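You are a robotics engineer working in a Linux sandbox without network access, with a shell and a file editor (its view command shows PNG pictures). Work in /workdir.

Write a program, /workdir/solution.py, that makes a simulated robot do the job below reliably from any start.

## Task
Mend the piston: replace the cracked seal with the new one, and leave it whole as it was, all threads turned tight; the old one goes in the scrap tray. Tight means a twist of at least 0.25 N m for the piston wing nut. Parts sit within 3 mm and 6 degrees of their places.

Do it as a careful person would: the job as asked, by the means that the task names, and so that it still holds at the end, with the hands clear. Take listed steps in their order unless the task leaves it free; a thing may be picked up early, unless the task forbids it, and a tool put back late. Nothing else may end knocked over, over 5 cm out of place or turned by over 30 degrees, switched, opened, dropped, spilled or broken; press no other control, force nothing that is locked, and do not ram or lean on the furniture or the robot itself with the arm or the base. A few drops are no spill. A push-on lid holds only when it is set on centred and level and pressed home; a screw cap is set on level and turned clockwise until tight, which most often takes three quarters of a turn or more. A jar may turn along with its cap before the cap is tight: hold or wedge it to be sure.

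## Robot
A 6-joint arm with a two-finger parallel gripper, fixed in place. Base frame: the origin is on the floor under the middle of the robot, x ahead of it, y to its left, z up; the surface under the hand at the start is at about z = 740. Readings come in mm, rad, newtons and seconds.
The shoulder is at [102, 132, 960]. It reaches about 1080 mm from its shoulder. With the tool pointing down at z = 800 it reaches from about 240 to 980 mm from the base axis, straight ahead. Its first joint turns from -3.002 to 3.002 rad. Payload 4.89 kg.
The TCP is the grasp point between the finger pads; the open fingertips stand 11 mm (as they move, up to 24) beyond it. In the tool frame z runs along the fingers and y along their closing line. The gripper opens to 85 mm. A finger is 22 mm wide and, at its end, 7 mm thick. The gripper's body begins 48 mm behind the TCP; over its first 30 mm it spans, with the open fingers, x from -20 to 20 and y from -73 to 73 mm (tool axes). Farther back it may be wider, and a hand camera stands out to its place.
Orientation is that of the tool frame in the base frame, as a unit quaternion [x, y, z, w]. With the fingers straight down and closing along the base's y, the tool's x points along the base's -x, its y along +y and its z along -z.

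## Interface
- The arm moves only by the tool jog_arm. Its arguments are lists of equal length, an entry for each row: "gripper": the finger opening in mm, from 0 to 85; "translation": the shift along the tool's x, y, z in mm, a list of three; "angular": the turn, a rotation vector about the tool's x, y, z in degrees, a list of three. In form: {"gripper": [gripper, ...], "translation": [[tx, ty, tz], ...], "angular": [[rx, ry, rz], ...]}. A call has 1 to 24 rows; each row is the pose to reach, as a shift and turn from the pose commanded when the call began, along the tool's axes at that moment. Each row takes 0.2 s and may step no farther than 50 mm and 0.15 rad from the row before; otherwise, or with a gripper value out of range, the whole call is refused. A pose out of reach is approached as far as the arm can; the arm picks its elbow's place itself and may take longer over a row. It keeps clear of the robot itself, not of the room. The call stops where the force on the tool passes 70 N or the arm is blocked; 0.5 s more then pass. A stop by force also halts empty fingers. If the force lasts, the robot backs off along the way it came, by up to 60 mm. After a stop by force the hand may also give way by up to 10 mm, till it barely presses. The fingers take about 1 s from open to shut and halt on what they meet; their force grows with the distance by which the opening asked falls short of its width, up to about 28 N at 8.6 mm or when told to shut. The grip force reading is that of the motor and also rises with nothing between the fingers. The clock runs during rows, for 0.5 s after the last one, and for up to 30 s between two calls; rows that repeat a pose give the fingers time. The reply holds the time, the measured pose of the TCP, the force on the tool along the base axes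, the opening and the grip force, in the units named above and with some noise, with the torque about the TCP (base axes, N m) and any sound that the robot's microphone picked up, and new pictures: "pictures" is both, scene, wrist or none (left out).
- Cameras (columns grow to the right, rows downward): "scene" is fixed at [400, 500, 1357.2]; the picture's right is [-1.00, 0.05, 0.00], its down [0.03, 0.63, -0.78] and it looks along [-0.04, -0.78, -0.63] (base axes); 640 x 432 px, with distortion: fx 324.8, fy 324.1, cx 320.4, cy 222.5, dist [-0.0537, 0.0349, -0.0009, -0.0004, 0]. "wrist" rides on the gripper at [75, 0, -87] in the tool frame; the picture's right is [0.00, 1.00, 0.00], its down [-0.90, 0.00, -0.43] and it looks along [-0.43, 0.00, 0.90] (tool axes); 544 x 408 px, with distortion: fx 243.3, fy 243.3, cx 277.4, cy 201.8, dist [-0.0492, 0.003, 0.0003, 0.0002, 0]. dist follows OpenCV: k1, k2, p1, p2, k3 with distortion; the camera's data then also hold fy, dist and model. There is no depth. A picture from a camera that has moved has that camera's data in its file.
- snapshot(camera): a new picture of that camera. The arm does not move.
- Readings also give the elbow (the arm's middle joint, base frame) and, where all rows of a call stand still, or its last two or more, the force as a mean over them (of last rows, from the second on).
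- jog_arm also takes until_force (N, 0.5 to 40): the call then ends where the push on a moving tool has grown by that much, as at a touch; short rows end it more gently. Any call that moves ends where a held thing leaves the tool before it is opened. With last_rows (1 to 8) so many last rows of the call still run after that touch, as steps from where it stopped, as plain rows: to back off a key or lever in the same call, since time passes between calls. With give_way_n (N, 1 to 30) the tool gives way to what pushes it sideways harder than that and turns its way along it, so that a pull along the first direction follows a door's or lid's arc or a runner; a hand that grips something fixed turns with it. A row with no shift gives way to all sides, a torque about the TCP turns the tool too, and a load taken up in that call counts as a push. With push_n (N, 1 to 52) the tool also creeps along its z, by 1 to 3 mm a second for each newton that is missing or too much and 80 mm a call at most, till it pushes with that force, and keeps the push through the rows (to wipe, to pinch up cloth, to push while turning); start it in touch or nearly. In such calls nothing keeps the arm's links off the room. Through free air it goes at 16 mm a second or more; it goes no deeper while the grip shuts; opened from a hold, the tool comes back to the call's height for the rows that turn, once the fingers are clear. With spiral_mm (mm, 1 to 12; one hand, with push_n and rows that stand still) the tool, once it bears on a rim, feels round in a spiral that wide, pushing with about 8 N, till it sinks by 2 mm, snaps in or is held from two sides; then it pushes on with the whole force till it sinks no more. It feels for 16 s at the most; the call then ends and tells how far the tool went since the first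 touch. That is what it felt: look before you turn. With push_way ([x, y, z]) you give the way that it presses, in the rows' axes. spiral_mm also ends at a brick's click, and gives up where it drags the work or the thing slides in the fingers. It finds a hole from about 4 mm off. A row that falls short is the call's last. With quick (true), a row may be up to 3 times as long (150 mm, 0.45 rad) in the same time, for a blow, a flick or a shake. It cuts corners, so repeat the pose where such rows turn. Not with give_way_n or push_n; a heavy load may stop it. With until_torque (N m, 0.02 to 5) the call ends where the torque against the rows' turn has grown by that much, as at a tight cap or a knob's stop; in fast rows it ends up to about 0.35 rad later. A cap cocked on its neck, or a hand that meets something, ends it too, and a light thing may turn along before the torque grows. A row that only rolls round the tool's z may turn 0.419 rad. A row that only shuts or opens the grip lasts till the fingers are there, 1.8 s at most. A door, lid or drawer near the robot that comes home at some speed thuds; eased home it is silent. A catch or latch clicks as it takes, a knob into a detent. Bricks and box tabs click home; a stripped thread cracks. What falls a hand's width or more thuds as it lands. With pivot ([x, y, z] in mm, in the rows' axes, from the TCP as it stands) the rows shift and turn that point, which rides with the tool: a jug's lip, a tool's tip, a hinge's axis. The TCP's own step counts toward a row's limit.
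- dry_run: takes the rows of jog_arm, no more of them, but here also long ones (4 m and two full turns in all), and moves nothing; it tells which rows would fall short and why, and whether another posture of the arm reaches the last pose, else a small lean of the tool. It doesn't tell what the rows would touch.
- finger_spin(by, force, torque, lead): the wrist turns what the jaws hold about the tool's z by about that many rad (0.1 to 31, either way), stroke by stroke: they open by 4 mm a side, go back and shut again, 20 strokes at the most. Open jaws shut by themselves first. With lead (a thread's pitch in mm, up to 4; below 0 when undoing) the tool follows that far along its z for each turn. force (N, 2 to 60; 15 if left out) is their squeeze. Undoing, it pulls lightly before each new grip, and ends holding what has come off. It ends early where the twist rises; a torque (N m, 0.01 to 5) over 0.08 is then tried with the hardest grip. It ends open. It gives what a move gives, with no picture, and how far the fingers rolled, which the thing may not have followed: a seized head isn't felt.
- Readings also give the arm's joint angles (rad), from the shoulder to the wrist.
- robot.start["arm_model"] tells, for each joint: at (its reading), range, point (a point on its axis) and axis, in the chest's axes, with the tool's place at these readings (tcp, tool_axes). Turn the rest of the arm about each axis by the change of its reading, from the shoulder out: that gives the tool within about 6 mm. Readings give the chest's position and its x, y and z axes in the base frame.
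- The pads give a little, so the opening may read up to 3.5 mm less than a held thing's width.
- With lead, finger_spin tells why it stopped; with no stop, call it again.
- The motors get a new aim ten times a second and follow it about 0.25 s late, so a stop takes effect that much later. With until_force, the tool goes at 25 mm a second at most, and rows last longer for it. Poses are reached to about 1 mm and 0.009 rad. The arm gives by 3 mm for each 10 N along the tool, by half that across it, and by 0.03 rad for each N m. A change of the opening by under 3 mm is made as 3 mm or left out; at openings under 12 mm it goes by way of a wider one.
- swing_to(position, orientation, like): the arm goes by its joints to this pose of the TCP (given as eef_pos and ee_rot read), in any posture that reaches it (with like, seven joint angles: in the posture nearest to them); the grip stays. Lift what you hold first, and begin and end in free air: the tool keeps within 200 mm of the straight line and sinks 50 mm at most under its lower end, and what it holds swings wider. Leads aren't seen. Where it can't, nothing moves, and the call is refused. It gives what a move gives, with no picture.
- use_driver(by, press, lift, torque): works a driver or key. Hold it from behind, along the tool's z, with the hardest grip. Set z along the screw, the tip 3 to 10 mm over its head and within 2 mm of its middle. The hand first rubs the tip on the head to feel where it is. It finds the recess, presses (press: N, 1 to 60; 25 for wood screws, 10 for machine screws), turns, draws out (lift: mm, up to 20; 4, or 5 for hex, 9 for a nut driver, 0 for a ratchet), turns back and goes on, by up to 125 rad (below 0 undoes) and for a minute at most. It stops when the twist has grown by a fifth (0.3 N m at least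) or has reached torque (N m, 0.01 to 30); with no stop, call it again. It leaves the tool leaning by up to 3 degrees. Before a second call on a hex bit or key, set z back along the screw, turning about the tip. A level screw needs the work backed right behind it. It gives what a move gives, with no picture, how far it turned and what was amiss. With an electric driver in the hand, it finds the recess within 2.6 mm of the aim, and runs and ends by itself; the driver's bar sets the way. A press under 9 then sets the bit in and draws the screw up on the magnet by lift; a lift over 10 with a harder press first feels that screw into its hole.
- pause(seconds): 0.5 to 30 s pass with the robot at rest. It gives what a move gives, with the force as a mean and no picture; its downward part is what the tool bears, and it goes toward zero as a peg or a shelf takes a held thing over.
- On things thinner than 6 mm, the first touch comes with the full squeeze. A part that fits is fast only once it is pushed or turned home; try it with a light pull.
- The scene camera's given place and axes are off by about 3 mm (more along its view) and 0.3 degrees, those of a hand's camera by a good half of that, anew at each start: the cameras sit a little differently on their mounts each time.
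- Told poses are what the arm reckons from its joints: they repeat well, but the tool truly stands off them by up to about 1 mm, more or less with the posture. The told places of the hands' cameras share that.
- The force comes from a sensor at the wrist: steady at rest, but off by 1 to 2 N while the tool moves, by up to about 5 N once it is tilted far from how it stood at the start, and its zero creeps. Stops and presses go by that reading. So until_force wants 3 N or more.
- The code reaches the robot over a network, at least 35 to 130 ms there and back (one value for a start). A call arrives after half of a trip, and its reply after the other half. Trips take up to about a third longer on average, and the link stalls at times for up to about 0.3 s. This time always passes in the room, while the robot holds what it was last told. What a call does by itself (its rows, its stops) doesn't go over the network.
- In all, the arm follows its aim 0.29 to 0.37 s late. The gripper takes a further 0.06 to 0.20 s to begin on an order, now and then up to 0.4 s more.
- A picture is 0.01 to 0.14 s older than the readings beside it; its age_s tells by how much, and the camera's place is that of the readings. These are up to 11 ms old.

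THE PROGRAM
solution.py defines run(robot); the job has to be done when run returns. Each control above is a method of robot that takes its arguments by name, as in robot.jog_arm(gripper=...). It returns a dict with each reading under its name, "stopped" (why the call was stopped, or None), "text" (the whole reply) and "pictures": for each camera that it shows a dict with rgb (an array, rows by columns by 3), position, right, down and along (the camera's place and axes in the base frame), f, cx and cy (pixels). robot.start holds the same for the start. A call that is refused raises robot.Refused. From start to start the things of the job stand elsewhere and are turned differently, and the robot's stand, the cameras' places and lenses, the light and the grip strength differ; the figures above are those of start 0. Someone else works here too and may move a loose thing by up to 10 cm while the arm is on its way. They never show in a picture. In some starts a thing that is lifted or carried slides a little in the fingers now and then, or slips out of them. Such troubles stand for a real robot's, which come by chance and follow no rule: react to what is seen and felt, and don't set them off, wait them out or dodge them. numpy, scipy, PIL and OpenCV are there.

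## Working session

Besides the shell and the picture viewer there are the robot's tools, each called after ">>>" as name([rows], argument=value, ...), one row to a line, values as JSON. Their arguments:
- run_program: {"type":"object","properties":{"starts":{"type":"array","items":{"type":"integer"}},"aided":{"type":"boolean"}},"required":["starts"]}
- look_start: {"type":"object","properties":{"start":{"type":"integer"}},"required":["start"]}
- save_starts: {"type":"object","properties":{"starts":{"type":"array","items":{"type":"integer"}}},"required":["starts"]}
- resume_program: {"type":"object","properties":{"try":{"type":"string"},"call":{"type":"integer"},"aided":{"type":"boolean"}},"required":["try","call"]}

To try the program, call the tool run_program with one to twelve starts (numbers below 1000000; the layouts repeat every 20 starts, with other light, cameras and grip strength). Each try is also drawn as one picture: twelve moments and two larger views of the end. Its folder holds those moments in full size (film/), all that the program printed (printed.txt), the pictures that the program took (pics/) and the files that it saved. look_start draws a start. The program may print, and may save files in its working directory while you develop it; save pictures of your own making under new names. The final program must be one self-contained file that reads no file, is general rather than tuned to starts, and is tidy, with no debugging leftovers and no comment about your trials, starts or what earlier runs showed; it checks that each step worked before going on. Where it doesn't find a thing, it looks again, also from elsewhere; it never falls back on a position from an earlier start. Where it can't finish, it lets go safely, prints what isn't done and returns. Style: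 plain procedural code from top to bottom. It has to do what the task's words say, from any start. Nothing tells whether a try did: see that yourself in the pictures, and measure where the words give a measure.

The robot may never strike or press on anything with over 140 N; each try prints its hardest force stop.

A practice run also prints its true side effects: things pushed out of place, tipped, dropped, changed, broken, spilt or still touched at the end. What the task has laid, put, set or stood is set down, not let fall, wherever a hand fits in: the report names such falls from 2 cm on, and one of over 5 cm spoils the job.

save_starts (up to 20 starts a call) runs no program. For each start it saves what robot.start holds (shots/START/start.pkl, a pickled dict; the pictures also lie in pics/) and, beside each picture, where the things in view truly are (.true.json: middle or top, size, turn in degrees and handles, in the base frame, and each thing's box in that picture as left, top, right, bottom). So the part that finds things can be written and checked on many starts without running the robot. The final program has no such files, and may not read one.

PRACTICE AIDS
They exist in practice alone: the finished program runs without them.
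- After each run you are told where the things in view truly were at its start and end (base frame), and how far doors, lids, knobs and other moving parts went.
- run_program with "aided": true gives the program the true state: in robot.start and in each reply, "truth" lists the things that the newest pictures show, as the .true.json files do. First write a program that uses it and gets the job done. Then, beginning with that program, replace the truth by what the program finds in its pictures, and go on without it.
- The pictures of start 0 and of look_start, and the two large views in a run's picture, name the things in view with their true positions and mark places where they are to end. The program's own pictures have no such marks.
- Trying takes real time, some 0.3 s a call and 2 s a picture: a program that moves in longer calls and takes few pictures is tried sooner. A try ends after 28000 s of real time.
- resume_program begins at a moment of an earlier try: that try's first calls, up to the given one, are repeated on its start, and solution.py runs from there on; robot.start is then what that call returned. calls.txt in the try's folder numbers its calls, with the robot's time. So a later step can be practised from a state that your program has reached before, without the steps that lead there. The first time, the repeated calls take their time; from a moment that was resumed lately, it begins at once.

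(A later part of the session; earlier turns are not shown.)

View /workdir/v.png

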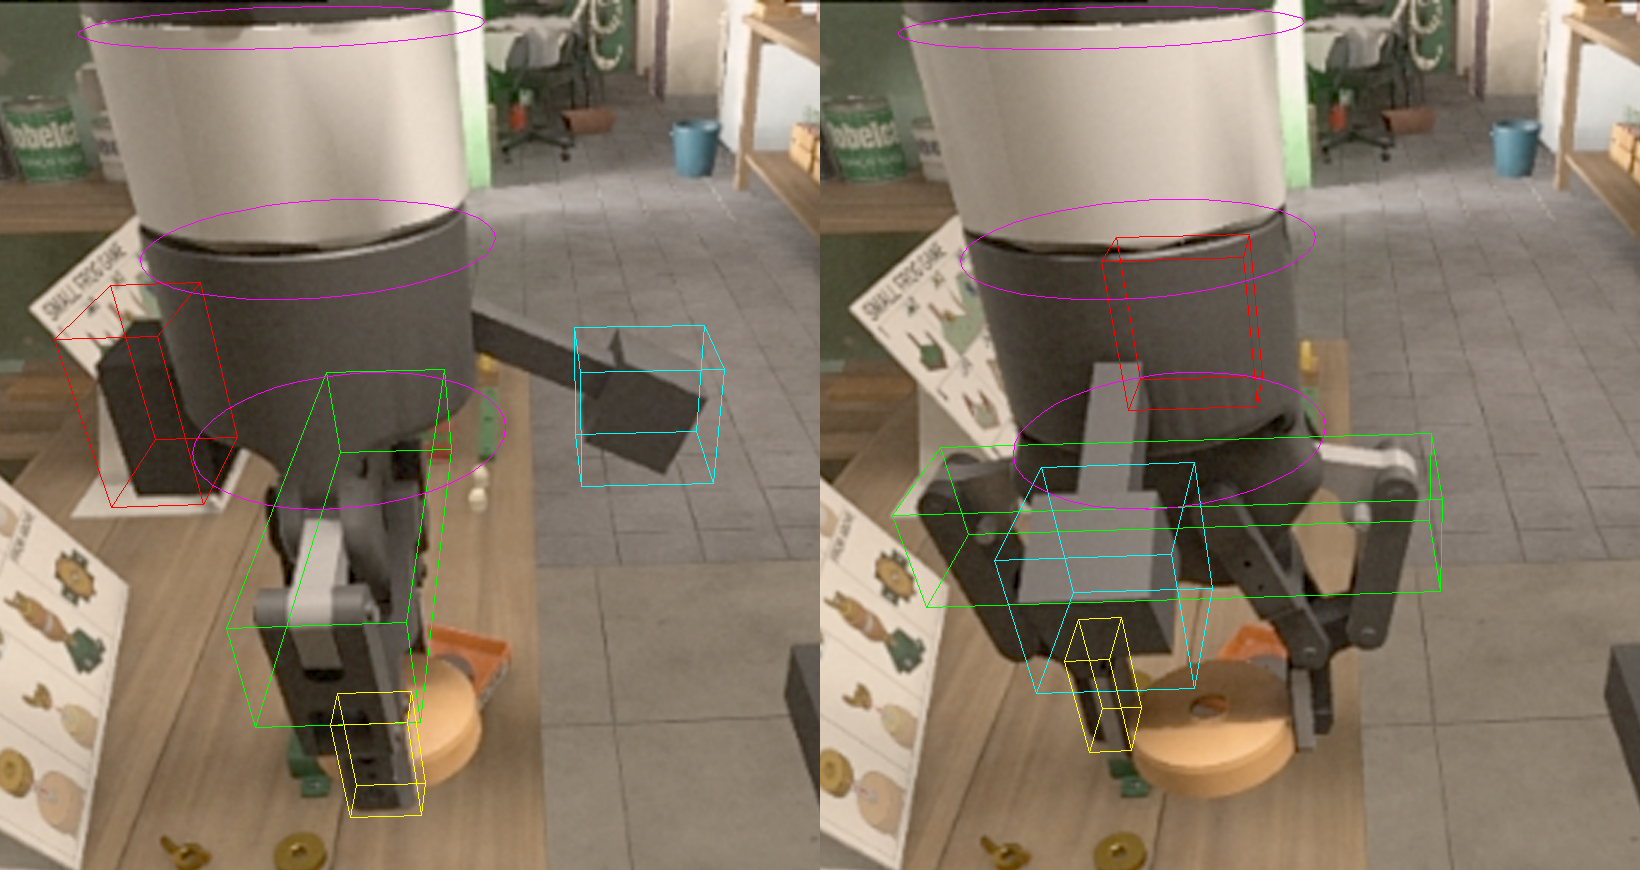

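```bash
cd /workdir; cat > dev/skel.py <<'E'
import itertools, pickle
from types import SimpleNamespace
import cv2
import numpy as np
from scipy.spatial.transform import Rotation

ROD_TOP = 138.0
PITCH = 1.75
SHAPES = {
    'seal': dict(width=56.0, height=14.0, bore_from=10.0),
    'cracked seal': dict(width=56.0, height=14.0, bore_from=10.0),
    'piston spacer': dict(width=46.0, height=24.0, bore_from=0.0),
    'brass follower': dict(width=42.0, height=10.0, bore_from=0.0),
    'piston wing nut': dict(width=24.0, height=23.0, bore_from=0.0)}

class GiveUp(Exception): pass
class Dropped(Exception): pass

def wrap(a, period=2 * np.pi):
    return (a + period / 2) % period - period / 2

def hand_axes(yaw, tilt=0.0):
    c, s = np.cos(yaw), np.sin(yaw)
    return np.array([[c, s, 0], [s, -c, 0], [0, 0, -1.0]]) @ Rotation.from_rotvec([0, -tilt, 0]).as_matrix()

def tip_length(w):
    return float(np.interp(w, [0, 24, 42, 56, 70, 85], [24, 23.6, 21.9, 19.4, 15.8, 10.7]))

def measured(reply):
    return np.array(reply['eef_pos'], float), Rotation.from_quat(reply['ee_rot']).as_matrix()

def home_yaw(xy):
    return np.arctan2(xy[1], xy[0]) + np.pi - 0.27

def send(job, rows, **options):
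    options.setdefault('pictures', 'none')
    p0, R0 = job.aim
    reply = job.robot.jog_arm(gripper=[float(g) for _, _, g in rows],
        translation=[(R0.T @ (p - p0)).tolist() for p, _, _ in rows],
        angular=[Rotation.from_matrix(R0.T @ R).as_rotvec(degrees=True).tolist() for _, R, _ in rows], **options)
    p, R, job.grip = rows[-1]
    job.reply = reply
    job.pos, job.axes = measured(reply)
    off = Rotation.from_matrix(R.T @ job.axes).as_rotvec()
    free = np.linalg.norm(reply['contact_force']) < 2.5
    if reply['stopped'] or 'push_n' in options or np.linalg.norm(off) > 0.05 or np.linalg.norm(job.pos - p) > (3 if free else 12):
        job.aim = job.pos, job.axes
    elif free:
        job.aim = p + 0.25 * (job.pos - p), R @ Rotation.from_rotvec(0.25 * off).as_matrix()
    else:
        job.aim = p, R
    job.yaw += wrap(np.arctan2(job.axes[0, 1], -job.axes[1, 1]) - job.yaw) if not reply['stopped'] and False else 0
    if job.held and (reply['width'] < job.held.width - 5 or 'left the tool' in (reply['stopped'] or '')):
        print('DROP', job.held.kind, reply['time_s'], reply['eef_pos'], reply['width'], reply['stopped'], reply['text'].split('chest axes')[1].split('\n')[1:])
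        raise Dropped
    return reply

def hand_angles(job):
    R = job.aim[1]
    near = home_yaw(job.pos) - job.reply['joint angles'][6]
    return near + wrap(np.arctan2(R[0, 1], -R[1, 1]) - near), np.arctan2(-R[2, 0], -R[2, 2])

def move(job, pos=None, yaw=None, tilt=None, step=45.0, rest=0, **options):
    p0, (yaw0, tilt0) = job.aim[0], hand_angles(job)
    a = np.array([*p0, yaw0, tilt0])
    b = np.array([*(p0 if pos is None else pos), yaw0 if yaw is None else yaw, tilt0 if tilt is None else tilt])
    n = int(max(np.linalg.norm((b - a)[:3]) / step, np.linalg.norm((b - a)[3:]) / 0.135)) + 1
    path = [a + (b - a) * min(1, (i + 1) / n) for i in range(n + rest)]
    rows = [(q[:3], hand_axes(q[3], q[4]), job.grip) for q in path]
    while len(rows) > 24:
        if send(job, rows[:20], **{**options, 'pictures': 'none'})['stopped']: return job.reply
        rows = rows[20:]
    return send(job, rows, **options)

def set_grip(job, w, **options):
    return send(job, [(*job.aim, w)] * 3, **options)

def roll_rows(job, angle, pos, grip, step=0.39):
    n = int(abs(angle) / step) + 1
    return [(pos, job.aim[1] @ Rotation.from_rotvec([0, 0, angle * (i + 1) / n]).as_matrix(), grip) for i in range(n)]

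def box_points(low, high):
    return np.array(list(itertools.product(*[np.linspace(a, b, int((b - a) / 9) + 2) for a, b in zip(low, high)])))

def hand_points(w):
    h = w / 2
    side = np.vstack([box_points((-11, h, 0), (11, h + 8, tip_length(w))), box_points((-11, h, -18), (11, h + 14, 0)),
                      box_points((-19, h, -48), (19, h + 30, -18)), box_points((-20, 0, -85), (20, 73, -48))])
    t = np.linspace(0, 2 * np.pi, 24, endpoint=False)
    body = np.vstack([np.c_[40 * np.cos(t), 40 * np.sin(t), 0 * t + z] for z in (-82, -105, -130)])
    return np.vstack([side, side * [1, -1, 1], body, box_points((-58, -20, -122), (-40, 20, -80)), box_points((40, -16, -110), (96, 16, -80))])

def columns(job, skip=None):
    top = max([85.0] + [p.foot + p.height for p in job.parts if p.where == 'rod'])
    wide = 28 if top > 85 else 23
    cols = [(*job.piston, 6, ROD_TOP), (*job.piston, wide, top), (*job.piston, 36, 34), (*job.piston, 50, 8)]
    cols += [(*p.xy, max(p.width / 2, 24), p.height) for p in job.parts if p.where == 'table' and p is not skip]
    xy, yaw = job.tray
    rim = box_points((-53, -48), (53, 48)); rim = rim[(abs(rim[:, 0]) > 52) | (abs(rim[:, 1]) > 47)]
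    c, s = np.cos(yaw), np.sin(yaw)
    cols += [(*q, 3, 26) for q in rim @ [[c, s], [-s, c]] + xy]
    return np.array(cols) + [0, 0, 0, job.table]

def clearance(points, cols):
    side = np.linalg.norm(points[:, None, :2] - cols[:, :2], axis=2) - cols[:, 2]
    return np.maximum(side, points[:, None, 2] - cols[:, 3]).min()

def grip_pos(xy, floor, part, yaw, tilt):
    along = hand_axes(yaw, tilt)[:, 2]
    lift = 1.5 + 11 * abs(np.sin(tilt))
    return np.array([*xy, floor + lift + 4]) - along * (tip_length(part.width) - 4 / np.cos(tilt))

def plan_grip(job, part, xy, floor, yaws=None, tilts=(0, 0.2, 0.35, 0.5), margin=12):
    cols, pts, home = columns(job, part), hand_points(part.width + margin), home_yaw(xy)
    cols = cols[np.linalg.norm(cols[:, :2] - xy, axis=1) < 190]
    best = None
    for tilt in tilts:
        for yaw in (home + np.linspace(-2.7, 2.7, 28) if yaws is None else yaws):
            pos = grip_pos(xy, floor, part, yaw, tilt)
            room = clearance(pts @ hand_axes(yaw, tilt).T + pos, cols) if len(cols) else 99
            score = min(room, 6) * 3 + min(room, 20) * 0.3 - 2 * abs(yaw - home - 0.27) - 20 * tilt - 3 * (tilt > 0)
            if best is None or score > best[0]: best = (score, pos, yaw, tilt, room)
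    return best[1:]

def free_spot(job, part):
    cols = columns(job, part)
    best = None
    for r in (105, 125, 150, 175):
        for a in np.linspace(0, 2 * np.pi, 36, endpoint=False):
            xy = job.piston + r * np.array([np.cos(a), np.sin(a)])
            loc = (xy - job.piston) @ job.frame
            if not (-135 < loc[0] < 120 and -300 < loc[1] < 190) or np.linalg.norm(xy) > 880: continue
            room = (np.linalg.norm(cols[:, :2] - xy, axis=1) - cols[:, 2]).min()
            if np.linalg.norm(xy - job.tray[0]) < 70: continue
            score = min(room, 58) - 0.08 * r - 0.06 * max(0, loc[0])
            if best is None or score > best[0]: best = (score, xy)
    return best[1]

def travel(job, pos, yaw, tilt=0.0, **options):
    pos = np.array(pos, float); here = job.aim[0]
    line = here[:2] + np.linspace(0, 1, 20)[:, None] * (pos[:2] - here[:2])
    near = np.linalg.norm(line - job.piston, axis=1).min() < 135
    z = max(here[2], pos[2], job.table + (185 if near else 70))
    if z > here[2] + 2: move(job, [*here[:2], z])
    if z > pos[2] + 2:
        move(job, [*pos[:2], z], yaw, tilt)
    return move(job, pos, yaw, tilt, **options)

def look(job, tag, cam='wrist'):
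    r = job.robot.snapshot(camera=cam)
    pic = dict(r['pictures'][cam]); job.truth = r.get('truth', [])
    cv2.imwrite('d%03d.png' % len(job.log), pic.pop('rgb')[..., ::-1])
    job.log.append(dict(tag=tag, pic=pic, truth=job.truth, pos=job.pos, axes=job.axes, width=job.reply['width'], t=job.reply['time_s']))
    pickle.dump(job.log, open('log.pkl', 'wb'))
    for t in job.truth:
        if t['name'] == 'scrap tray': job.tray = np.array(t['centre'][:2]), np.radians(t['yaw'])

def true_of(job, part, near):
    c = [t for t in job.truth if t['name'] == part.kind]
    return min(c, key=lambda t: np.linalg.norm(np.array(t['centre']) - near)) if c else None

def in_hand(job, part, tag):
    look(job, tag + ' ' + part.kind)
    t = true_of(job, part, job.pos)
    rel = np.array(t['centre']) - job.pos
    print(' ', tag, part.kind, 't', job.reply['time_s'], 'rel', (rel @ job.axes).round(1), 'tilt', t['tilt'], 'w', job.reply['width'])
    return rel - [0, 0, part.height / 2], t['tilt']

def unscrew(job, nut, wings):
    home = home_yaw(job.piston)
    yaw = home - np.pi / 2 + wrap(wings - home + np.pi / 2, np.pi)
    yaw = np.clip(yaw, home - 2.9, home - 0.25)
    set_grip(job, 58)
    z = job.table + nut.foot + 1.5 + tip_length(24)
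    travel(job, [*job.piston, z], yaw)
    look(job, 'at nut')
    for k in range(20):
        pos = np.array([*job.piston, z + min(k, 12) * PITCH / 2])
        move(job, pos, yaw)
        rows = [(pos, job.aim[1], 10)] * 2 + roll_rows(job, -np.pi, pos, 10)
        rows += [(pos + [0, 0, 3.4], rows[-1][1], 10)] * 4
        r = send(job, rows)
        if r['mean force'][2] > -2.5: break
        pos = pos + [0, 0, PITCH / 2]
        send(job, [(pos, job.aim[1], 10)] + [(pos, job.aim[1], 58)] * 2 + roll_rows(job, np.pi, pos, 58))
    print('strokes', k + 1, r['mean force'], r['width'])
    job.held = nut; nut.where = 'hand'
    move(job, [*job.piston, job.table + 185], step=10)

def lift_off(job, part):
    set_grip(job, part.width + 14)
    yaw = home_yaw(job.piston) + 0.27
    travel(job, [*job.piston, job.table + 185], yaw)
    look(job, 'above ' + part.kind)
    move(job, grip_pos(job.piston, job.table + part.foot + 0.5, part, yaw, 0), step=15)
    set_grip(job, part.width - 12)
    job.held = part; part.where = 'hand'
    move(job, [*job.piston, job.table + 175], step=8)

def set_down(job, part, xy, floor, margin=12, tilt=0.0):
    rel, _ = in_hand(job, part, 'carry')
    pos, yaw, tilt, room = plan_grip(job, part, xy, floor, tilts=(tilt,), margin=margin)
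    travel(job, pos + [0, 0, 32], yaw, tilt)
    in_hand(job, part, 'low')
    r = move(job, pos - [0, 0, 6], step=4, until_force=4)
    job.held = None
    set_grip(job, part.width + margin)
    part.xy, part.where = np.array(xy), 'table'
    move(job, pos + [0, 0, 60]); look(job, 'set ' + part.kind)
    t = true_of(job, part, [*xy, floor]); print('  set', part.kind, np.round(xy), 'room', round(room, 1), t['centre'], t['tilt'])

def pick_up(job, part):
    for attempt in range(5):
        set_grip(job, part.width + 14)
        travel(job, [*part.xy, job.table + 200], home_yaw(part.xy) + 0.27); look(job, 'far ' + part.kind)
        t = true_of(job, part, [*part.xy, 745])
        if t is None:
            travel(job, [*job.piston, job.table + 330], home_yaw(part.xy) + 0.27); look(job, 'search ' + part.kind)
            t = true_of(job, part, [*part.xy, 745])
        if t is None: raise GiveUp('lost')
        if np.linalg.norm(part.xy - t['centre'][:2]) > 3: print('  MOVED', part.kind, part.xy.round(), t)
        if t['tilt'] > 10 or t['foot_top_z'][0] > 746: raise GiveUp('awkward %s' % t)
        part.xy = np.array(t['centre'][:2])
        home = home_yaw(part.xy); yaws = None
        if part.kind.endswith('nut'):
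            y = home + wrap(np.radians(t['yaw']) - home, np.pi); yaws = [q for q in (y, y - np.pi, y + np.pi) if abs(q - home) < 2.9]
        pos, yaw, tilt, room = plan_grip(job, part, part.xy, t['foot_top_z'][0], yaws)
        travel(job, pos + [0, 0, 45], yaw, tilt); look(job, 'near ' + part.kind)
        t = true_of(job, part, [*part.xy, 745])
        if t is None or np.linalg.norm(part.xy - t['centre'][:2]) > 2: continue
        r = move(job, pos, step=8, until_force=6); look(job, 'around ' + part.kind)
        t = true_of(job, part, [*part.xy, 745])
        if r['stopped'] or t is None or np.linalg.norm(part.xy - t['centre'][:2]) > 2: print('  late', r['stopped']); continue
        set_grip(job, part.width - 12)
        print('  pick', part.kind, 'yaw', round(yaw - home, 2), 'tilt', tilt, 'room', round(room, 1), job.reply['width'])
        job.held = part; part.where = 'hand'
        in_hand(job, part, 'gripped')
        move(job, pos + [0, 0, 32], step=15)
        if tilt == 0: return
        set_down(job, part, free_spot(job, part), job.table, tilt=tilt)
    raise GiveUp('pick')

def put_on(job, part, yaw):
    for attempt in range(4):
        travel(job, [*job.piston, job.table + 178], yaw)
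        rel, tilt = in_hand(job, part, 'over')
        if tilt > 6:
            set_down(job, part, free_spot(job, part), job.table); pick_up(job, part); continue
        z = job.table + ROD_TOP - part.bore_from - rel[2]
        xy = job.piston - np.where(abs(rel[:2]) > 1.2, rel[:2], 0)
        move(job, [*xy, z + 5])
        if part.kind.endswith('nut'):
            return move(job, [*xy, z - 6], step=2, until_force=4)
        r = move(job, [*xy, z - 9], step=2, rest=2, until_force=20)
        print('  sunk', round(z - job.pos[2], 1), r['contact_force'])
        if z - job.pos[2] < 6:
            r = send(job, [(*job.aim, job.grip)] * 2, push_n=12, spiral_mm=4); print('  spiral', r['text'].replace('\n', '|')[-300:], r['stopped'])
            if z - job.pos[2] < 6: continue
        zh = job.table + part.foot - rel[2]
        r = move(job, [*job.aim[0][:2], zh - 6], step=5, rest=2, until_force=22)
        print('  home', round(job.pos[2] - zh, 1), r['contact_force'])
        job.held = None; part.where = 'rod'
        set_grip(job, part.width + 14)
        move(job, [*job.piston, job.table + 185]); look(job, 'on ' + part.kind)
        t = true_of(job, part, [*job.piston, zh]); print('  on', t['centre'], t['tilt'], t['foot_top_z'])
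        return
    raise GiveUp('put on')

def screw(job, nut, wings):
    home = home_yaw(job.piston)
    yaw = home + np.pi / 2 + wrap(wings + 0.05 - home - np.pi / 2, np.pi)
    yaw = np.clip(yaw, home + 0.25, home + 2.9)
    put_on(job, nut, yaw)
    z = job.pos[2]
    for k in range(18):
        pos = np.array([*job.piston, z - (1.5 if k == 0 else 0) - min(k + 0.5, 12) * PITCH / 2])
        move(job, pos, yaw)
        if k: set_grip(job, 10)
        r = send(job, roll_rows(job, np.pi, pos, 10, 0.39 if k < 11 else 0.14), until_torque=0.5)
        job.held = None
        if r['stopped']: break
        send(job, [(pos, job.aim[1], 58)] * 2 + roll_rows(job, -np.pi, pos, 58))
    print('strokes', k + 1, r['wrist_torque'], r['joint angles'][6])
    for j in range(14):
        rows = roll_rows(job, 0.04, job.aim[0], 10)
        r = send(job, rows * 4); print('  T', r['wrist_torque'][2], r['width'], end='')
        if r['wrist_torque'][2] > 0.6: break
    set_grip(job, 58); move(job, [*job.piston, job.table + 190]); look(job, 'done')
    print('\nend', [(t['name'], t['centre'], t['yaw'], t['tilt']) for t in job.truth if t['name'] in SHAPES])

def with_retries(job, part, first, then):
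    for attempt in range(5):
        try:
            first() if attempt == 0 else pick_up(job, part)
            return then()
        except Dropped:
            job.held = None; part.xy = job.pos[:2].copy(); part.where = 'table'
            look(job, 'dropped ' + part.kind); set_grip(job, 80)
            move(job, [*job.pos[:2], job.table + 230]); look(job, 'dropped2 ' + part.kind); look(job, 'dropped3', 'scene')
            print('  FELL', true_of(job, part, [*part.xy, 745]), 'piston', job.piston)
    raise GiveUp('drops')

def run(robot):
    s = robot.start
    job = SimpleNamespace(robot=robot, reply=s, aim=measured(s), grip=85, held=None, table=740.0, log=[], yaw=0)
    job.pos, job.axes = job.aim
    t = [t for t in s['truth'] if t['name'] == 'piston wing nut'][0]
    job.piston = np.array(t['centre'][:2]); wings = np.radians(t['yaw'])
    a = wings + np.pi / 2; job.frame = np.array([[np.cos(a), -np.sin(a)], [np.sin(a), np.cos(a)]])
    job.parts = [SimpleNamespace(kind=k, foot=f, where='rod', xy=job.piston, **SHAPES[k]) for k, f in
                 [('piston wing nut', 127), ('brass follower', 117), ('seal', 103), ('piston spacer', 89), ('cracked seal', 75), ('seal', 75)]]
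    nut, follower, seal, spacer, cracked, new = job.parts
    yaw = home_yaw(job.piston) + 0.27
    travel(job, [*job.piston, 1070], yaw); look(job, 'overview')
    t = true_of(job, new, [*job.piston, 600]); t = min([t for t in job.truth if t['name'] == 'seal'], key=lambda t: t['centre'][2])
    new.xy, new.where = np.array(t['centre'][:2]), 'table'
    for d in (-1.3, 1.3):
        move(job, [*job.piston, 1070], yaw + d); look(job, 'overview')
    for d in (1.5, 0, -1.5):
        move(job, [*job.piston, 925], yaw + d); look(job, 'calib')
    move(job, [*(job.piston - 70 * np.array([np.cos(yaw), np.sin(yaw)])), 925], yaw); look(job, 'calib')
    try:
        with_retries(job, nut, lambda: unscrew(job, nut, wings), lambda: set_down(job, nut, free_spot(job, nut), job.table))
        for part in (follower, seal, spacer):
            with_retries(job, part, lambda: lift_off(job, part), lambda: set_down(job, part, free_spot(job, part), job.table))
        with_retries(job, cracked, lambda: lift_off(job, cracked), lambda: set_down(job, cracked, job.tray[0], job.table + 4, margin=8))
        for part in (new, spacer, seal, follower):
            with_retries(job, part, lambda: pick_up(job, part), lambda: put_on(job, part, yaw))
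        with_retries(job, nut, lambda: pick_up(job, nut), lambda: screw(job, nut, wings))
    except GiveUp as e:
        print('GAVE UP', e)
E
python3 - <<'E'
import sys; sys.path.insert(0,'/workdir/dev')
import skel,numpy as np
for yaw,t in ((3.0,0.3),(2.0,-0.2)):
    R=skel.hand_axes(yaw,t); print(np.arctan2(R[0,1],-R[1,1]),np.arctan2(-R[2,0],-R[2,2]),R[:,2],R[:,0])
E
cp dev/skel.py solution.py
```

```text
3.0 0.30000000000000004 [ 0.29256279 -0.04170381 -0.95533649] [-0.94577596  0.13481709 -0.29552021]
2.0 -0.2 [-0.08267561  0.18064951 -0.98006658] [-0.40785161  0.89117202  0.19866933]
```

>>> run_program(starts=[1,2,3,4,5,6,7,8,9,10,11,14], aided=true)

```text
start 1: the program ran to its end; ended at 506 s after 300 calls; force stops 0; side effects: none; picture: runs/012_start1/film.png
truly, at the start (base frame, mm): seal middle [567.0, -44.0, 747.0], turned -150.0 degrees; piston spacer middle [650.0, -150.0, 841.0], turned -90.0 degrees; seal middle [650.0, -150.0, 850.0], turned -90.0 degrees; brass follower middle [650.0, -150.0, 862.0], turned -90.0 degrees; piston wing nut middle [650.0, -150.0, 878.0], turned -90.0 degrees; cracked seal middle [650.0, -150.0, 822.0], turned -90.0 degrees; scrap top [715.0, -238.0, 744.0], turned -118.0 degrees; scrap tray middle [715.0, -238.0, 753.0], turned -118.0 degrees
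truly, at the end (base frame, mm): seal middle [651.0, -149.0, 822.0], turned 177.0 degrees; piston spacer middle [650.0, -151.0, 841.0], turned -85.0 degrees; seal middle [651.0, -150.0, 850.0], turned -90.0 degrees; brass follower middle [650.0, -151.0, 862.0], turned -85.0 degrees; piston wing nut middle [650.0, -150.0, 878.0], turned 99.0 degrees; cracked seal middle [715.0, -238.0, 751.0], turned -71.0 degrees; scrap top [715.0, -238.0, 744.0], turned -118.0 degrees; scrap tray middle [715.0, -238.0, 753.0], turned -118.0 degrees; pump piston leaflet middle [949.0, -233.0, 873.0], turned -93.0 degrees
 [715.0, -238.0, 751.0] 0
  pick seal yaw 0.7 tilt 0 room 23.8 55.5
  gripped seal t 245.0 rel [ 0.4  0.4 14.6] tilt 0 w 55.5
  over seal t 250.2 rel [ 0.3  0.  14.6] tilt 0 w 55.5
  sunk 5.6 [-1.3, 0.4, 6.3]
  spiral  [-0.469, 0.483, 0.0, 1.801, 2.288, 1.571, -0.246]|elbow: [239.0, -83.2, 1336.1]|joints allow a turn about the tool's z of: [3.316, -2.793]|the tool went since the first touch: [0.3, 0.6, -45.9]|chest position: [-0.1, 0.1, 960.1]|chest axes: [[1.0, 0.0, 0.0001], [0.0, 1.0, 0.0], [-0.0001, 0.0, 1.0]] None
  home 0.0 [-5.1, 2.7, 19.8]
  on [650.0, -149.0, 822.0] 0 [815.0, 829.0]
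  pick piston spacer yaw 0.3 tilt 0 room 29.9 43.5
  gripped piston spacer t 278.4 rel [-1.4  0.5  9.9] tilt 0 w 43.5
  over piston spacer t 285.2 rel [-2.  -0.1  9.8] tilt 1 w 43.5
  sunk 9.0 [-0.6, 0.3, -0.5]
  home 0.1 [-1.6, -0.2, 13.3]
  on [650.0, -151.0, 841.0] 0 [829.0, 853.0]
  pick seal yaw 0.3 tilt 0 room 25.1 54.5
  gripped seal t 306.1 rel [-0.1 -0.2 13.8] tilt 0 w 54.5
  over seal t 310.9 rel [ 0.2  0.2 13.6] tilt 0 w 54.5
  sunk 5.5 [-0.3, 0.4, 7.5]
  spiral  the tool's z of: [3.316, -2.793]|the tool went since the first touch: [-0.2, 0.5, -19.4]|chest position: [0.0, 0.1, 960.1]|chest axes: [[1.0, 0.0, 0.0], [0.0, 1.0, 0.0], [0.0, 0.0, 1.0]]|stopped in row 2: it sank and bears again, or is held from two sides; the commanded pose is now the measured one stopped in row 2: it sank and bears again, or is held from two sides; the commanded pose is now the measured one
  home 0.1 [-2.4, 2.2, 13.3]
  on [651.0, -150.0, 850.0] 0 [843.0, 857.0]
  pick brass follower yaw 0.3 tilt 0 room 18.4 40.0
  gripped brass follower t 335.7 rel [-0.1  0.1 18.5] tilt 0 w 40.0
  over brass follower t 341.4 rel [ 0.  -0.2 18. ] tilt 0 w 40.0
  sunk 9.0 [0.0, 0.1, -0.7]
  home 0.2 [-3.3, 2.0, 13.4]
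  on [650.0, -151.0, 862.0] 0 [857.0, 867.0]
  pick piston wing nut yaw 0.3 tilt 0 room 38.9 23.5
  gripped piston wing nut t 360.9 rel [-0.2 -0.  13. ] tilt 0 w 23.5
  over piston wing nut t 367.9 rel [-0.9  0.1 13.4] tilt 0 w 23.5
strokes 13 [-0.01, 0.02, 0.12] -1.831
  T 0.38 22.8  T 0.33 22.8  T 0.34 23.2  T 0.27 23.2  T 0.3 23.5  T 0.36 23.5  T 0.45 23.5  T 0.58 23.5  T 0.61 23.5
end [('seal', [651.0, -149.0, 822.0], 177.0, 0), ('piston spacer', [650.0, -151.0, 841.0], -85.0, 0), ('seal', [651.0, -150.0, 850.0], -90.0, 0), ('brass follower', [650.0, -151.0, 862.0], -85.0, 0), ('piston wing nut', [650.0, -150.0, 878.0], 99.0, 0), ('cracked seal', [715.0, -238.0, 751.0], -71.0, 0)]

start 2: the program ran to its end; ended at 506 s after 300 calls; force stops 0; side effects: none; picture: runs/012_start2/film.png
truly, at the start (base frame, mm): seal middle [713.0, 49.0, 747.0], turned -22.0 degrees; piston spacer middle [800.0, -150.0, 841.0], turned -90.0 degrees; seal middle [800.0, -150.0, 850.0], turned -90.0 degrees; brass follower middle [800.0, -150.0, 862.0], turned -90.0 degrees; piston wing nut middle [800.0, -150.0, 878.0], turned -90.0 degrees; cracked seal middle [800.0, -150.0, 822.0], turned -90.0 degrees; scrap top [863.0, -308.0, 744.0], turned -112.0 degrees
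truly, at the end (base frame, mm): seal middle [801.0, -150.0, 822.0], turned -38.0 degrees; piston spacer middle [800.0, -150.0, 841.0], turned -89.0 degrees; seal middle [800.0, -150.0, 850.0], turned -90.0 degrees; brass follower middle [799.0, -149.0, 862.0], turned -90.0 degrees; piston wing nut middle [800.0, -150.0, 878.0], turned 32.0 degrees; cracked seal middle [863.0, -308.0, 751.0], turned -63.0 degrees; scrap top [863.0, -308.0, 744.0], turned -112.0 degrees; scrap tray middle [863.0, -308.0, 753.0], turned -112.0 degrees; pump piston leaflet middle [1116.0, -276.0, 873.0], turned -101.0 degrees
ower t 166.1 rel [ 0.5  0.3 19.7] tilt 0 w 41.2
  low brass follower t 169.9 rel [ 0.7  0.2 19.3] tilt 0 w 41.2
  set brass follower [720. -54.] room 27.4 [720.0, -54.0, 745.0] 0
  carry seal t 186.2 rel [ 0.1  0.4 14.3] tilt 0 w 54.4
  low seal t 190.2 rel [-0.7 -0.4 15. ] tilt 1 w 54.4
  set seal [ 677. -128.] room 26.2 [678.0, -128.0, 747.0] 0
  carry piston spacer t 206.4 rel [ 0.1 -0.  10.8] tilt 0 w 44.7
  low piston spacer t 210.2 rel [-0.9 -0.1 11.5] tilt 0 w 44.7
  set piston spacer [ 704. -230.] room 26.7 [705.0, -231.0, 752.0] 0
  carry cracked seal t 229.0 rel [-0.2  0.5 14.3] tilt 0 w 54.4
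  low cracked seal t 233.3 rel [-0.1  0.4 14.7] tilt 0 w 54.4
  set cracked seal [ 863. -308.] room 7.3 [863.0, -308.0, 751.0] 0
  pick seal yaw 0.3 tilt 0 room 28.9 54.4
  gripped seal t 251.6 rel [ 0.2  0.4 13.8] tilt 0 w 54.4
  over seal t 257.1 rel [ 0.4  0.2 13.5] tilt 0 w 54.4
  sunk 7.6 [0.3, 0.2, 3.5]
  home 0.1 [-0.3, -1.3, 9.7]
  on [801.0, -150.0, 822.0] 0 [815.0, 829.0]
  pick piston spacer yaw 0.3 tilt 0 room 26.7 44.7
  gripped piston spacer t 278.7 rel [ 0.6  0.1 10.8] tilt 0 w 44.7
  over piston spacer t 283.9 rel [ 0.2 -0.1 10.5] tilt 0 w 44.7
  sunk 8.7 [0.4, 0.3, -0.3]
  home 0.5 [-0.5, 0.8, 10.7]
  on [800.0, -150.0, 841.0] 0 [829.0, 853.0]
  pick seal yaw 0.7 tilt 0 room 25.1 54.4
  gripped seal t 306.1 rel [ 0.1 -0.1 14.3] tilt 0 w 54.4
  over seal t 311.4 rel [ 1.   0.2 14.3] tilt 1 w 54.4
  sunk 7.1 [0.3, -0.4, 4.3]
  home -0.1 [-0.9, -0.1, 11.3]
  on [800.0, -150.0, 850.0] 0 [843.0, 857.0]
  pick brass follower yaw 0.3 tilt 0 room 33.4 41.2
  gripped brass follower t 331.8 rel [-0.1 -0.1 18.6] tilt 0 w 41.2
  over brass follower t 336.9 rel [ 1.   0.4 18.3] tilt 0 w 41.2
  sunk 9.6 [0.2, 0.1, -0.5]
  home 0.3 [-1.9, 1.0, 12.0]
  on [799.0, -149.0, 862.0] 0 [857.0, 867.0]
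  pick piston wing nut yaw 0.28 tilt 0 room 24.1 23.5
  gripped piston wing nut t 357.2 rel [ 0.4 -0.1 13. ] tilt 0 w 23.5
  over piston wing nut t 364.3 rel [ 0.7 -0.8 13.6] tilt 0 w 23.5
strokes 13 [0.03, -0.03, -0.15] -0.625
  T 0.45 22.5  T 0.45 22.5  T 0.4 22.9  T 0.4 23.1  T 0.41 23.1  T 0.33 23.1  T 0.36 23.5  T 0.48 23.5  T 0.46 23.5  T 0.47 23.5  T 0.9 23.5
end [('seal', [801.0, -150.0, 822.0], -38.0, 0), ('piston spacer', [800.0, -150.0, 841.0], -89.0, 0), ('seal', [800.0, -150.0, 850.0], -90.0, 0), ('brass follower', [799.0, -149.0, 862.0], -90.0, 0), ('piston wing nut', [800.0, -150.0, 878.0], 32.0, 0), ('cracked seal', [863.0, -308.0, 751.0], -63.0, 0)]

start 3: the program ran to its end; ended at 508 s after 300 calls; force stops 0; side effects: none; picture: runs/012_start3/film.png
truly, at the start (base frame, mm): seal middle [524.0, -94.0, 747.0], turned -144.0 degrees; piston spacer middle [600.0, -200.0, 841.0], turned -90.0 degrees; seal middle [600.0, -200.0, 850.0], turned -90.0 degrees; brass follower middle [600.0, -200.0, 862.0], turned -90.0 degrees; piston wing nut middle [600.0, -200.0, 878.0], turned -90.0 degrees; cracked seal middle [600.0, -200.0, 822.0], turned -90.0 degrees; scrap top [707.0, -224.0, 744.0], turned -101.0 degrees; post knob middle [470.0, -645.0, 753.0], turned -90.0 degrees; post knob middle [470.0, -705.0, 753.0], turned -90.0 degrees; lettered back board middle [625.0, -642.0, 794.0], turned 0.0 degrees
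truly, at the end (base frame, mm): seal middle [600.0, -199.0, 822.0], turned -177.0 degrees; seal middle [601.0, -200.0, 850.0], turned -91.0 degrees; brass follower middle [601.0, -200.0, 862.0], turned -91.0 degrees; piston wing nut middle [600.0, -200.0, 878.0], turned 87.0 degrees; cracked seal middle [707.0, -223.0, 751.0], turned -123.0 degrees; scrap top [707.0, -224.0, 744.0], turned -101.0 degrees; scrap tray middle [707.0, -224.0, 753.0], turned -101.0 degrees; pump piston leaflet middle [933.0, -242.0, 873.0], turned -93.0 degrees
.0
  low brass follower t 170.6 rel [ 0.9  0.9 18.6] tilt 0 w 40.0
  set brass follower [ 492. -262.] room 20.4 [492.0, -262.0, 745.0] 0
  carry seal t 186.7 rel [ 0.2  0.1 15.7] tilt 0 w 55.2
  low seal t 190.5 rel [-0.1  0.3 15.7] tilt 0 w 55.2
  set seal [ 557. -317.] room 22.9 [558.0, -317.0, 747.0] 0
  carry piston spacer t 206.9 rel [-0.1  0.9 10.9] tilt 0 w 43.1
  low piston spacer t 212.6 rel [ 0.3  0.4 11.6] tilt 0 w 43.1
  set piston spacer [622. -77.] room 23.6 [622.0, -76.0, 752.0] 0
  carry cracked seal t 229.3 rel [ 0.7  0.6 15. ] tilt 4 w 55.2
  low cracked seal t 233.6 rel [ 0.2  0.3 15. ] tilt 4 w 55.2
  set cracked seal [ 707. -224.] room 7.5 [707.0, -223.0, 751.0] 0
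  pick seal yaw 0.7 tilt 0 room 24.0 55.2
  gripped seal t 252.1 rel [ 0.2  0.5 13.8] tilt 0 w 55.2
  over seal t 257.7 rel [ 0.3  1.  13.5] tilt 0 w 55.2
  sunk 7.1 [-0.5, 0.9, 3.4]
  home -0.1 [-1.7, 1.6, 12.4]
  on [600.0, -199.0, 822.0] 0 [815.0, 829.0]
  pick piston spacer yaw 0.3 tilt 0 room 24.5 43.1
  gripped piston spacer t 279.7 rel [-0.9  0.4 10.4] tilt 0 w 43.1
  over piston spacer t 284.8 rel [-1.   0.6 10.1] tilt 0 w 43.1
  sunk 9.4 [-0.2, 0.4, -0.8]
  home 0.2 [-2.8, 2.0, 14.6]
  on [601.0, -200.0, 841.0] 0 [829.0, 853.0]
  pick seal yaw 0.3 tilt 0 room 22.1 55.2
  gripped seal t 306.8 rel [ 0.6  1.1 13.7] tilt 0 w 55.2
  over seal t 312.0 rel [ 0.5  0.8 14.3] tilt 0 w 55.2
  sunk 6.6 [-1.2, 0.8, 5.3]
  home -0.4 [1.9, 0.5, 10.3]
  on [601.0, -200.0, 850.0] 0 [843.0, 857.0]
  pick brass follower yaw 0.1 tilt 0 room 20.2 40.0
  gripped brass follower t 333.3 rel [-0.1  0.8 18.6] tilt 0 w 40.0
  over brass follower t 338.4 rel [ 0.2  0.1 18.5] tilt 0 w 40.0
  sunk 9.6 [0.1, 0.4, -0.4]
  home 0.1 [-2.3, 1.9, 12.4]
  on [601.0, -200.0, 862.0] 0 [857.0, 867.0]
  MOVED piston wing nut [ 477. -178.] {'name': 'piston wing nut', 'centre': [518.0, -103.0, 751.0], 'size': [48.0, 24.0, 23.0], 'yaw': -18.0, 'tilt': 0, 'foot_top_z': [740.0, 763.0]}
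  pick piston wing nut yaw 0.15 tilt 0 room 40.5 23.6
  gripped piston wing nut t 365.4 rel [ 0.2  1.1 12.9] tilt 0 w 23.6
  over piston wing nut t 372.9 rel [-1.8  0.2 13.9] tilt 0 w 23.6
strokes 13 [-0.05, 0.03, -0.12] -1.522
  T 0.28 23.6  T 0.44 23.6  T 0.57 23.6  T 0.82 23.9
end [('seal', [600.0, -199.0, 822.0], -177.0, 0), ('seal', [601.0, -200.0, 850.0], -91.0, 0), ('brass follower', [601.0, -200.0, 862.0], -91.0, 0), ('piston wing nut', [600.0, -200.0, 878.0], 87.0, 0), ('cracked seal', [707.0, -223.0, 751.0], -123.0, 0)]

start 4: the program ran to its end; ended at 207 s after 114 calls; force stops 0; side effects: none; picture: runs/012_start4/film.png
truly, at the start (base frame, mm): seal middle [664.0, -264.0, 747.0], turned 67.0 degrees; piston spacer middle [700.0, -150.0, 841.0], turned -90.0 degrees; seal middle [700.0, -150.0, 850.0], turned -90.0 degrees; brass follower middle [700.0, -150.0, 862.0], turned -90.0 degrees; piston wing nut middle [700.0, -150.0, 878.0], turned -90.0 degrees; cracked seal middle [700.0, -150.0, 822.0], turned -90.0 degrees; scrap top [693.0, 29.0, 744.0], turned 116.0 degrees; scrap tray middle [693.0, 29.0, 753.0], turned 116.0 degrees
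truly, at the end (base frame, mm): seal middle [664.0, -264.0, 747.0], turned 67.0 degrees; piston spacer middle [699.0, -149.0, 841.0], turned -84.0 degrees; seal middle [763.0, -258.0, 747.0], turned -95.0 degrees; brass follower middle [575.0, -150.0, 745.0], turned -90.0 degrees; piston wing nut middle [605.0, -69.0, 751.0], turned 4.0 degrees; cracked seal middle [700.0, -150.0, 822.0], turned -90.0 degrees; scrap top [693.0, 29.0, 744.0], turned 116.0 degrees; scrap tray middle [693.0, 29.0, 753.0], turned 116.0 degrees; pump piston leaflet middle [996.0, -196.0, 873.0], turned -100.0 degrees
strokes 13 [-0.48, -0.48, -1.44] 23.6
  carry piston wing nut t 142.3 rel [-0.5  0.2 14.2] tilt 0 w 23.6
  low piston wing nut t 147.1 rel [-0.7  0.1 13.7] tilt 0 w 23.6
  set piston wing nut [604. -70.] room 31.1 [605.0, -69.0, 751.0] 0
  carry brass follower t 161.9 rel [-0.2  0.5 19.2] tilt 0 w 40.8
  low brass follower t 165.5 rel [ 0.1  0.3 18.6] tilt 0 w 40.8
  set brass follower [ 575. -150.] room 18.4 [575.0, -150.0, 745.0] 0
  carry seal t 181.2 rel [-0.1  0.1 14.3] tilt 0 w 54.4
  low seal t 184.7 rel [ 0.6  0.7 13.9] tilt 0 w 54.4
  set seal [ 762. -258.] room 30.9 [763.0, -258.0, 747.0] 0
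DROP piston spacer 200.2 [700.0, -149.7, 914.6] 34.4 stopped in row 8: the held thing left the tool; the commanded pose is now the measured one ['stopped in row 8: the held thing left the tool; the commanded pose is now the measured one']
  FELL {'name': 'piston spacer', 'centre': [699.0, -149.0, 841.0], 'size': [46.0, 43.0, 24.0], 'yaw': -84.0, 'tilt': 0, 'foot_top_z': [829.0, 853.0]} piston [ 700. -150.]
GAVE UP awkward {'name': 'piston spacer', 'centre': [699.0, -149.0, 841.0], 'size': [46.0, 43.0, 24.0], 'yaw': -84.0, 'tilt': 0, 'foot_top_z': [829.0, 853.0]}

start 5: the program ran to its end; ended at 523 s after 320 calls; force stops 0; side effects: none; picture: runs/012_start5/film.png
truly, at the start (base frame, mm): seal middle [640.0, -178.0, 747.0], turned 34.0 degrees; piston spacer middle [700.0, -150.0, 841.0], turned -90.0 degrees; seal middle [700.0, -150.0, 850.0], turned -90.0 degrees; brass follower middle [700.0, -150.0, 862.0], turned -90.0 degrees; piston wing nut middle [700.0, -150.0, 878.0], turned -90.0 degrees; cracked seal middle [700.0, -150.0, 822.0], turned -90.0 degrees; scrap top [782.0, -199.0, 744.0], turned -93.0 degrees; scrap tray middle [782.0, -199.0, 753.0], turned -93.0 degrees
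truly, at the end (base frame, mm): seal middle [701.0, -150.0, 822.0], turned 60.0 degrees; piston spacer middle [700.0, -150.0, 841.0], turned -79.0 degrees; seal middle [700.0, -150.0, 850.0], turned -104.0 degrees; brass follower middle [700.0, -150.0, 862.0], turned -93.0 degrees; piston wing nut middle [700.0, -150.0, 878.0], turned 88.0 degrees; cracked seal middle [782.0, -198.0, 751.0], turned -125.0 degrees; scrap top [782.0, -199.0, 744.0], turned -93.0 degrees; scrap tray middle [782.0, -199.0, 753.0], turned -93.0 degrees; pump piston leaflet middle [1010.0, -225.0, 873.0], turned -108.0 degrees
5 14.7] tilt 0 w 54.4
  set seal [ 657. -267.] room 21.7 [657.0, -267.0, 747.0] 0
  carry piston spacer t 207.4 rel [-0.2  1.1 11. ] tilt 0 w 44.5
  low piston spacer t 211.2 rel [-0.1 -0.1 11.8] tilt 0 w 44.5
  set piston spacer [ 570. -225.] room 25.1 [570.0, -225.0, 752.0] 0
  carry cracked seal t 228.0 rel [-0.4  0.6 14.9] tilt 0 w 54.4
  low cracked seal t 232.1 rel [ 0.3  0.7 15.5] tilt 1 w 54.4
  set cracked seal [ 782. -199.] room 5.1 [782.0, -198.0, 751.0] 0
  pick seal yaw 0.9 tilt 0.2 room 12.1 55.7
  gripped seal t 250.0 rel [ 0.2 -0.2 16. ] tilt 0 w 55.7
  carry seal t 251.3 rel [ 0.   0.1 16.2] tilt 0 w 55.7
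  low seal t 255.8 rel [-0.4 -0.  15.6] tilt 0 w 55.7
  set seal [ 577. -128.] room 14.9 [577.0, -129.0, 747.0] 0
  pick seal yaw -0.7 tilt 0 room 22.8 55.2
  gripped seal t 273.5 rel [-0.   1.  13.6] tilt 0 w 55.2
  over seal t 279.4 rel [-0.9  0.6 13.4] tilt 0 w 55.2
  sunk 6.6 [-1.9, -0.1, 4.6]
  home 0.4 [-4.4, 0.8, 13.4]
  on [701.0, -150.0, 822.0] 0 [815.0, 829.0]
  pick piston spacer yaw 0.3 tilt 0 room 45.7 44.5
  gripped piston spacer t 300.2 rel [-0.1  0.1 11.3] tilt 0 w 44.5
  over piston spacer t 305.6 rel [ 0.3  0.1 11.2] tilt 0 w 44.5
  sunk 9.2 [-0.3, -0.4, -0.6]
  home -0.2 [-3.3, 0.7, 13.4]
  on [700.0, -150.0, 841.0] 0 [829.0, 853.0]
  pick seal yaw 0.3 tilt 0 room 23.8 55.7
  gripped seal t 327.0 rel [ 0.5 -0.1 14. ] tilt 0 w 55.7
  over seal t 333.8 rel [-0.3  0.1 14.1] tilt 0 w 55.7
  sunk 7.6 [-0.2, -1.0, 3.6]
  home -0.4 [-2.0, -0.6, 12.7]
  on [700.0, -150.0, 850.0] 0 [843.0, 857.0]
  pick brass follower yaw 0.3 tilt 0 room 33.4 40.8
  gripped brass follower t 354.1 rel [-0.  1. 18.] tilt 0 w 40.8
  over brass follower t 359.2 rel [ 0.7  0.7 17.8] tilt 0 w 40.8
  sunk 8.8 [0.1, 0.1, -0.3]
  home 0.2 [-3.1, 0.8, 12.0]
  on [700.0, -150.0, 862.0] 0 [857.0, 867.0]
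  pick piston wing nut yaw 0.27 tilt 0 room 25.0 23.7
  gripped piston wing nut t 379.2 rel [ 0.2  0.7 13.2] tilt 0 w 23.7
  over piston wing nut t 386.1 rel [ 0.7 -0.7 14. ] tilt 0 w 23.7
strokes 13 [0.01, -0.07, -0.22] -1.632
  T 0.45 22.1  T 0.53 22.4  T 0.51 22.7  T 0.34 22.7  T 0.43 23.2  T 0.44 23.2  T 0.32 23.7  T 0.41 23.7  T 0.54 23.7  T 0.66 23.7
end [('seal', [701.0, -150.0, 822.0], 60.0, 0), ('piston spacer', [700.0, -150.0, 841.0], -79.0, 0), ('seal', [700.0, -150.0, 850.0], -104.0, 0), ('brass follower', [700.0, -150.0, 862.0], -93.0, 0), ('piston wing nut', [700.0, -150.0, 878.0], 88.0, 0), ('cracked seal', [782.0, -198.0, 751.0], -125.0, 0)]

start 6: the program ran to its end; ended at 486 s after 294 calls; force stops 0; side effects: none; picture: runs/012_start6/film.png
truly, at the start (base frame, mm): seal middle [570.0, 4.0, 747.0], turned -75.0 degrees; piston spacer middle [650.0, -100.0, 841.0], turned -90.0 degrees; seal middle [650.0, -100.0, 850.0], turned -90.0 degrees; brass follower middle [650.0, -100.0, 862.0], turned -90.0 degrees; piston wing nut middle [650.0, -100.0, 878.0], turned -90.0 degrees; cracked seal middle [650.0, -100.0, 822.0], turned -90.0 degrees; scrap top [749.0, -223.0, 744.0], turned -103.0 degrees; post knob middle [520.0, -545.0, 753.0], turned -90.0 degrees; lettered back board middle [675.0, -542.0, 794.0], turned 0.0 degrees; post knob middle [520.0, -605.0, 753.0], turned -90.0 degrees
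truly, at the end (base frame, mm): seal middle [651.0, -100.0, 822.0], turned -109.0 degrees; piston spacer middle [651.0, -99.0, 841.0], turned -89.0 degrees; seal middle [650.0, -100.0, 850.0], turned -89.0 degrees; brass follower middle [650.0, -99.0, 862.0], turned -89.0 degrees; piston wing nut middle [650.0, -100.0, 878.0], turned 90.0 degrees; cracked seal middle [749.0, -222.0, 751.0], turned -130.0 degrees; scrap top [749.0, -223.0, 744.0], turned -103.0 degrees; scrap tray middle [749.0, -223.0, 753.0], turned -103.0 degrees; pump piston leaflet middle [988.0, -168.0, 873.0], turned -82.0 degrees
, -217.0, 747.0] 0
  carry piston spacer t 201.8 rel [ 0.3  0.3 11. ] tilt 1 w 44.9
  low piston spacer t 205.3 rel [ 0.7  0.1 11.1] tilt 0 w 44.9
  set piston spacer [672.  23.] room 21.4 [671.0, 24.0, 752.0] 0
  carry cracked seal t 223.3 rel [ 0.4  0.1 13.9] tilt 0 w 54.8
  low cracked seal t 227.5 rel [ 1.3  0.7 14.2] tilt 1 w 54.8
  set cracked seal [ 749. -223.] room 7.0 [749.0, -222.0, 751.0] 0
  pick seal yaw 0.7 tilt 0 room 28.8 54.8
  gripped seal t 245.2 rel [ 0.   0.2 13.9] tilt 0 w 54.8
  over seal t 250.4 rel [ 0.3  0.5 14.2] tilt 0 w 54.8
  sunk 7.3 [0.4, 0.1, 3.2]
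  home -0.4 [-2.6, 1.7, 14.6]
  on [651.0, -100.0, 822.0] 0 [815.0, 829.0]
  pick piston spacer yaw 0.3 tilt 0 room 22.2 44.9
  gripped piston spacer t 271.1 rel [ 0.4  0.3 11.4] tilt 0 w 44.9
  over piston spacer t 276.1 rel [ 0.1  0.5 10.8] tilt 0 w 44.9
  sunk 8.7 [0.5, 0.8, -0.8]
  home 0.4 [-2.6, 1.3, 13.6]
  on [651.0, -99.0, 841.0] 0 [829.0, 853.0]
  pick seal yaw 0.3 tilt 0 room 23.2 54.8
  gripped seal t 297.6 rel [-0.   0.3 13.9] tilt 0 w 54.8
  over seal t 302.5 rel [ 0.3  0.1 14.2] tilt 0 w 54.8
  sunk 5.7 [0.6, 0.7, 7.8]
  spiral he tool's z of: [3.142, -2.793]|the tool went since the first touch: [-0.4, 0.1, -20.1]|chest position: [-0.0, -0.0, 960.0]|chest axes: [[1.0, 0.0, 0.0], [0.0, 1.0, 0.0], [0.0, 0.0, 1.0]]|stopped in row 2: it sank and bears again, or is held from two sides; the commanded pose is now the measured one stopped in row 2: it sank and bears again, or is held from two sides; the commanded pose is now the measured one
  home -0.3 [-2.2, 0.9, 14.0]
  on [650.0, -100.0, 850.0] 0 [843.0, 857.0]
  pick brass follower yaw 0.3 tilt 0 room 18.4 41.1
  gripped brass follower t 327.7 rel [ 0.8  0.6 18.5] tilt 0 w 41.1
  over brass follower t 332.7 rel [ 0.1  0.7 18.6] tilt 0 w 41.1
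  sunk 9.0 [-0.2, 0.6, -1.4]
  home -0.4 [-2.8, 1.8, 12.5]
  on [650.0, -99.0, 862.0] 0 [857.0, 867.0]
  pick piston wing nut yaw -0.11 tilt 0 room 34.6 23.5
  gripped piston wing nut t 352.6 rel [ 0.3  0.2 13.6] tilt 0 w 23.5
  over piston wing nut t 360.0 rel [ 0.4 -1.  14.6] tilt 0 w 23.5
strokes 13 [-0.06, 0.02, -0.06] -1.372
  T 0.29 23.5  T 0.47 23.5  T 0.5 23.5  T 0.84 24.0
end [('seal', [651.0, -100.0, 822.0], -109.0, 0), ('piston spacer', [651.0, -99.0, 841.0], -89.0, 0), ('seal', [650.0, -100.0, 850.0], -89.0, 0), ('brass follower', [650.0, -99.0, 862.0], -89.0, 0), ('piston wing nut', [650.0, -100.0, 878.0], 90.0, 0), ('cracked seal', [749.0, -222.0, 751.0], -130.0, 0)]

start 7: the program ran to its end; ended at 503 s after 313 calls; force stops 0; side effects: none; picture: runs/012_start7/film.png
truly, at the start (base frame, mm): seal middle [554.0, 57.0, 747.0], turned 23.0 degrees; piston spacer middle [600.0, -50.0, 841.0], turned -90.0 degrees; seal middle [600.0, -50.0, 850.0], turned -90.0 degrees; brass follower middle [600.0, -50.0, 862.0], turned -90.0 degrees; piston wing nut middle [600.0, -50.0, 878.0], turned -90.0 degrees; cracked seal middle [600.0, -50.0, 822.0], turned -90.0 degrees; scrap top [694.0, -229.0, 744.0], turned -57.0 degrees; pump piston leaflet middle [912.0, -81.0, 873.0], turned -93.0 degrees; scrap tray middle [694.0, -229.0, 753.0], turned -57.0 degrees
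truly, at the end (base frame, mm): seal middle [600.0, -50.0, 822.0], turned 22.0 degrees; piston spacer middle [601.0, -50.0, 841.0], turned -90.0 degrees; seal middle [601.0, -50.0, 850.0], turned -90.0 degrees; brass follower middle [600.0, -50.0, 862.0], turned -86.0 degrees; piston wing nut middle [600.0, -50.0, 878.0], turned 85.0 degrees; cracked seal middle [694.0, -229.0, 751.0], turned -90.0 degrees; scrap top [694.0, -229.0, 744.0], turned -57.0 degrees; scrap tray middle [694.0, -229.0, 753.0], turned -57.0 degrees; pump piston leaflet middle [912.0, -81.0, 873.0], turned -93.0 degrees
lt 0 w 23.5
  set piston wing nut [483.  -7.] room 29.1 [481.0, -8.0, 751.0] 0
  carry brass follower t 179.1 rel [-0.2  0.5 18.9] tilt 0 w 41.6
  low brass follower t 182.7 rel [-1.  -0.1 19. ] tilt 0 w 41.6
  set brass follower [483. -93.] room 18.4 [484.0, -93.0, 745.0] 0
  carry seal t 198.3 rel [-0.3  0.  13.9] tilt 0 w 55.2
  low seal t 201.9 rel [ 0.4 -0.4 13.7] tilt 0 w 55.2
  set seal [ 538. -158.] room 21.3 [537.0, -158.0, 747.0] 0
  carry piston spacer t 218.8 rel [ 0.5 -0.3 12.4] tilt 0 w 45.1
  low piston spacer t 222.3 rel [ 1.6 -0.3 11.9] tilt 0 w 45.1
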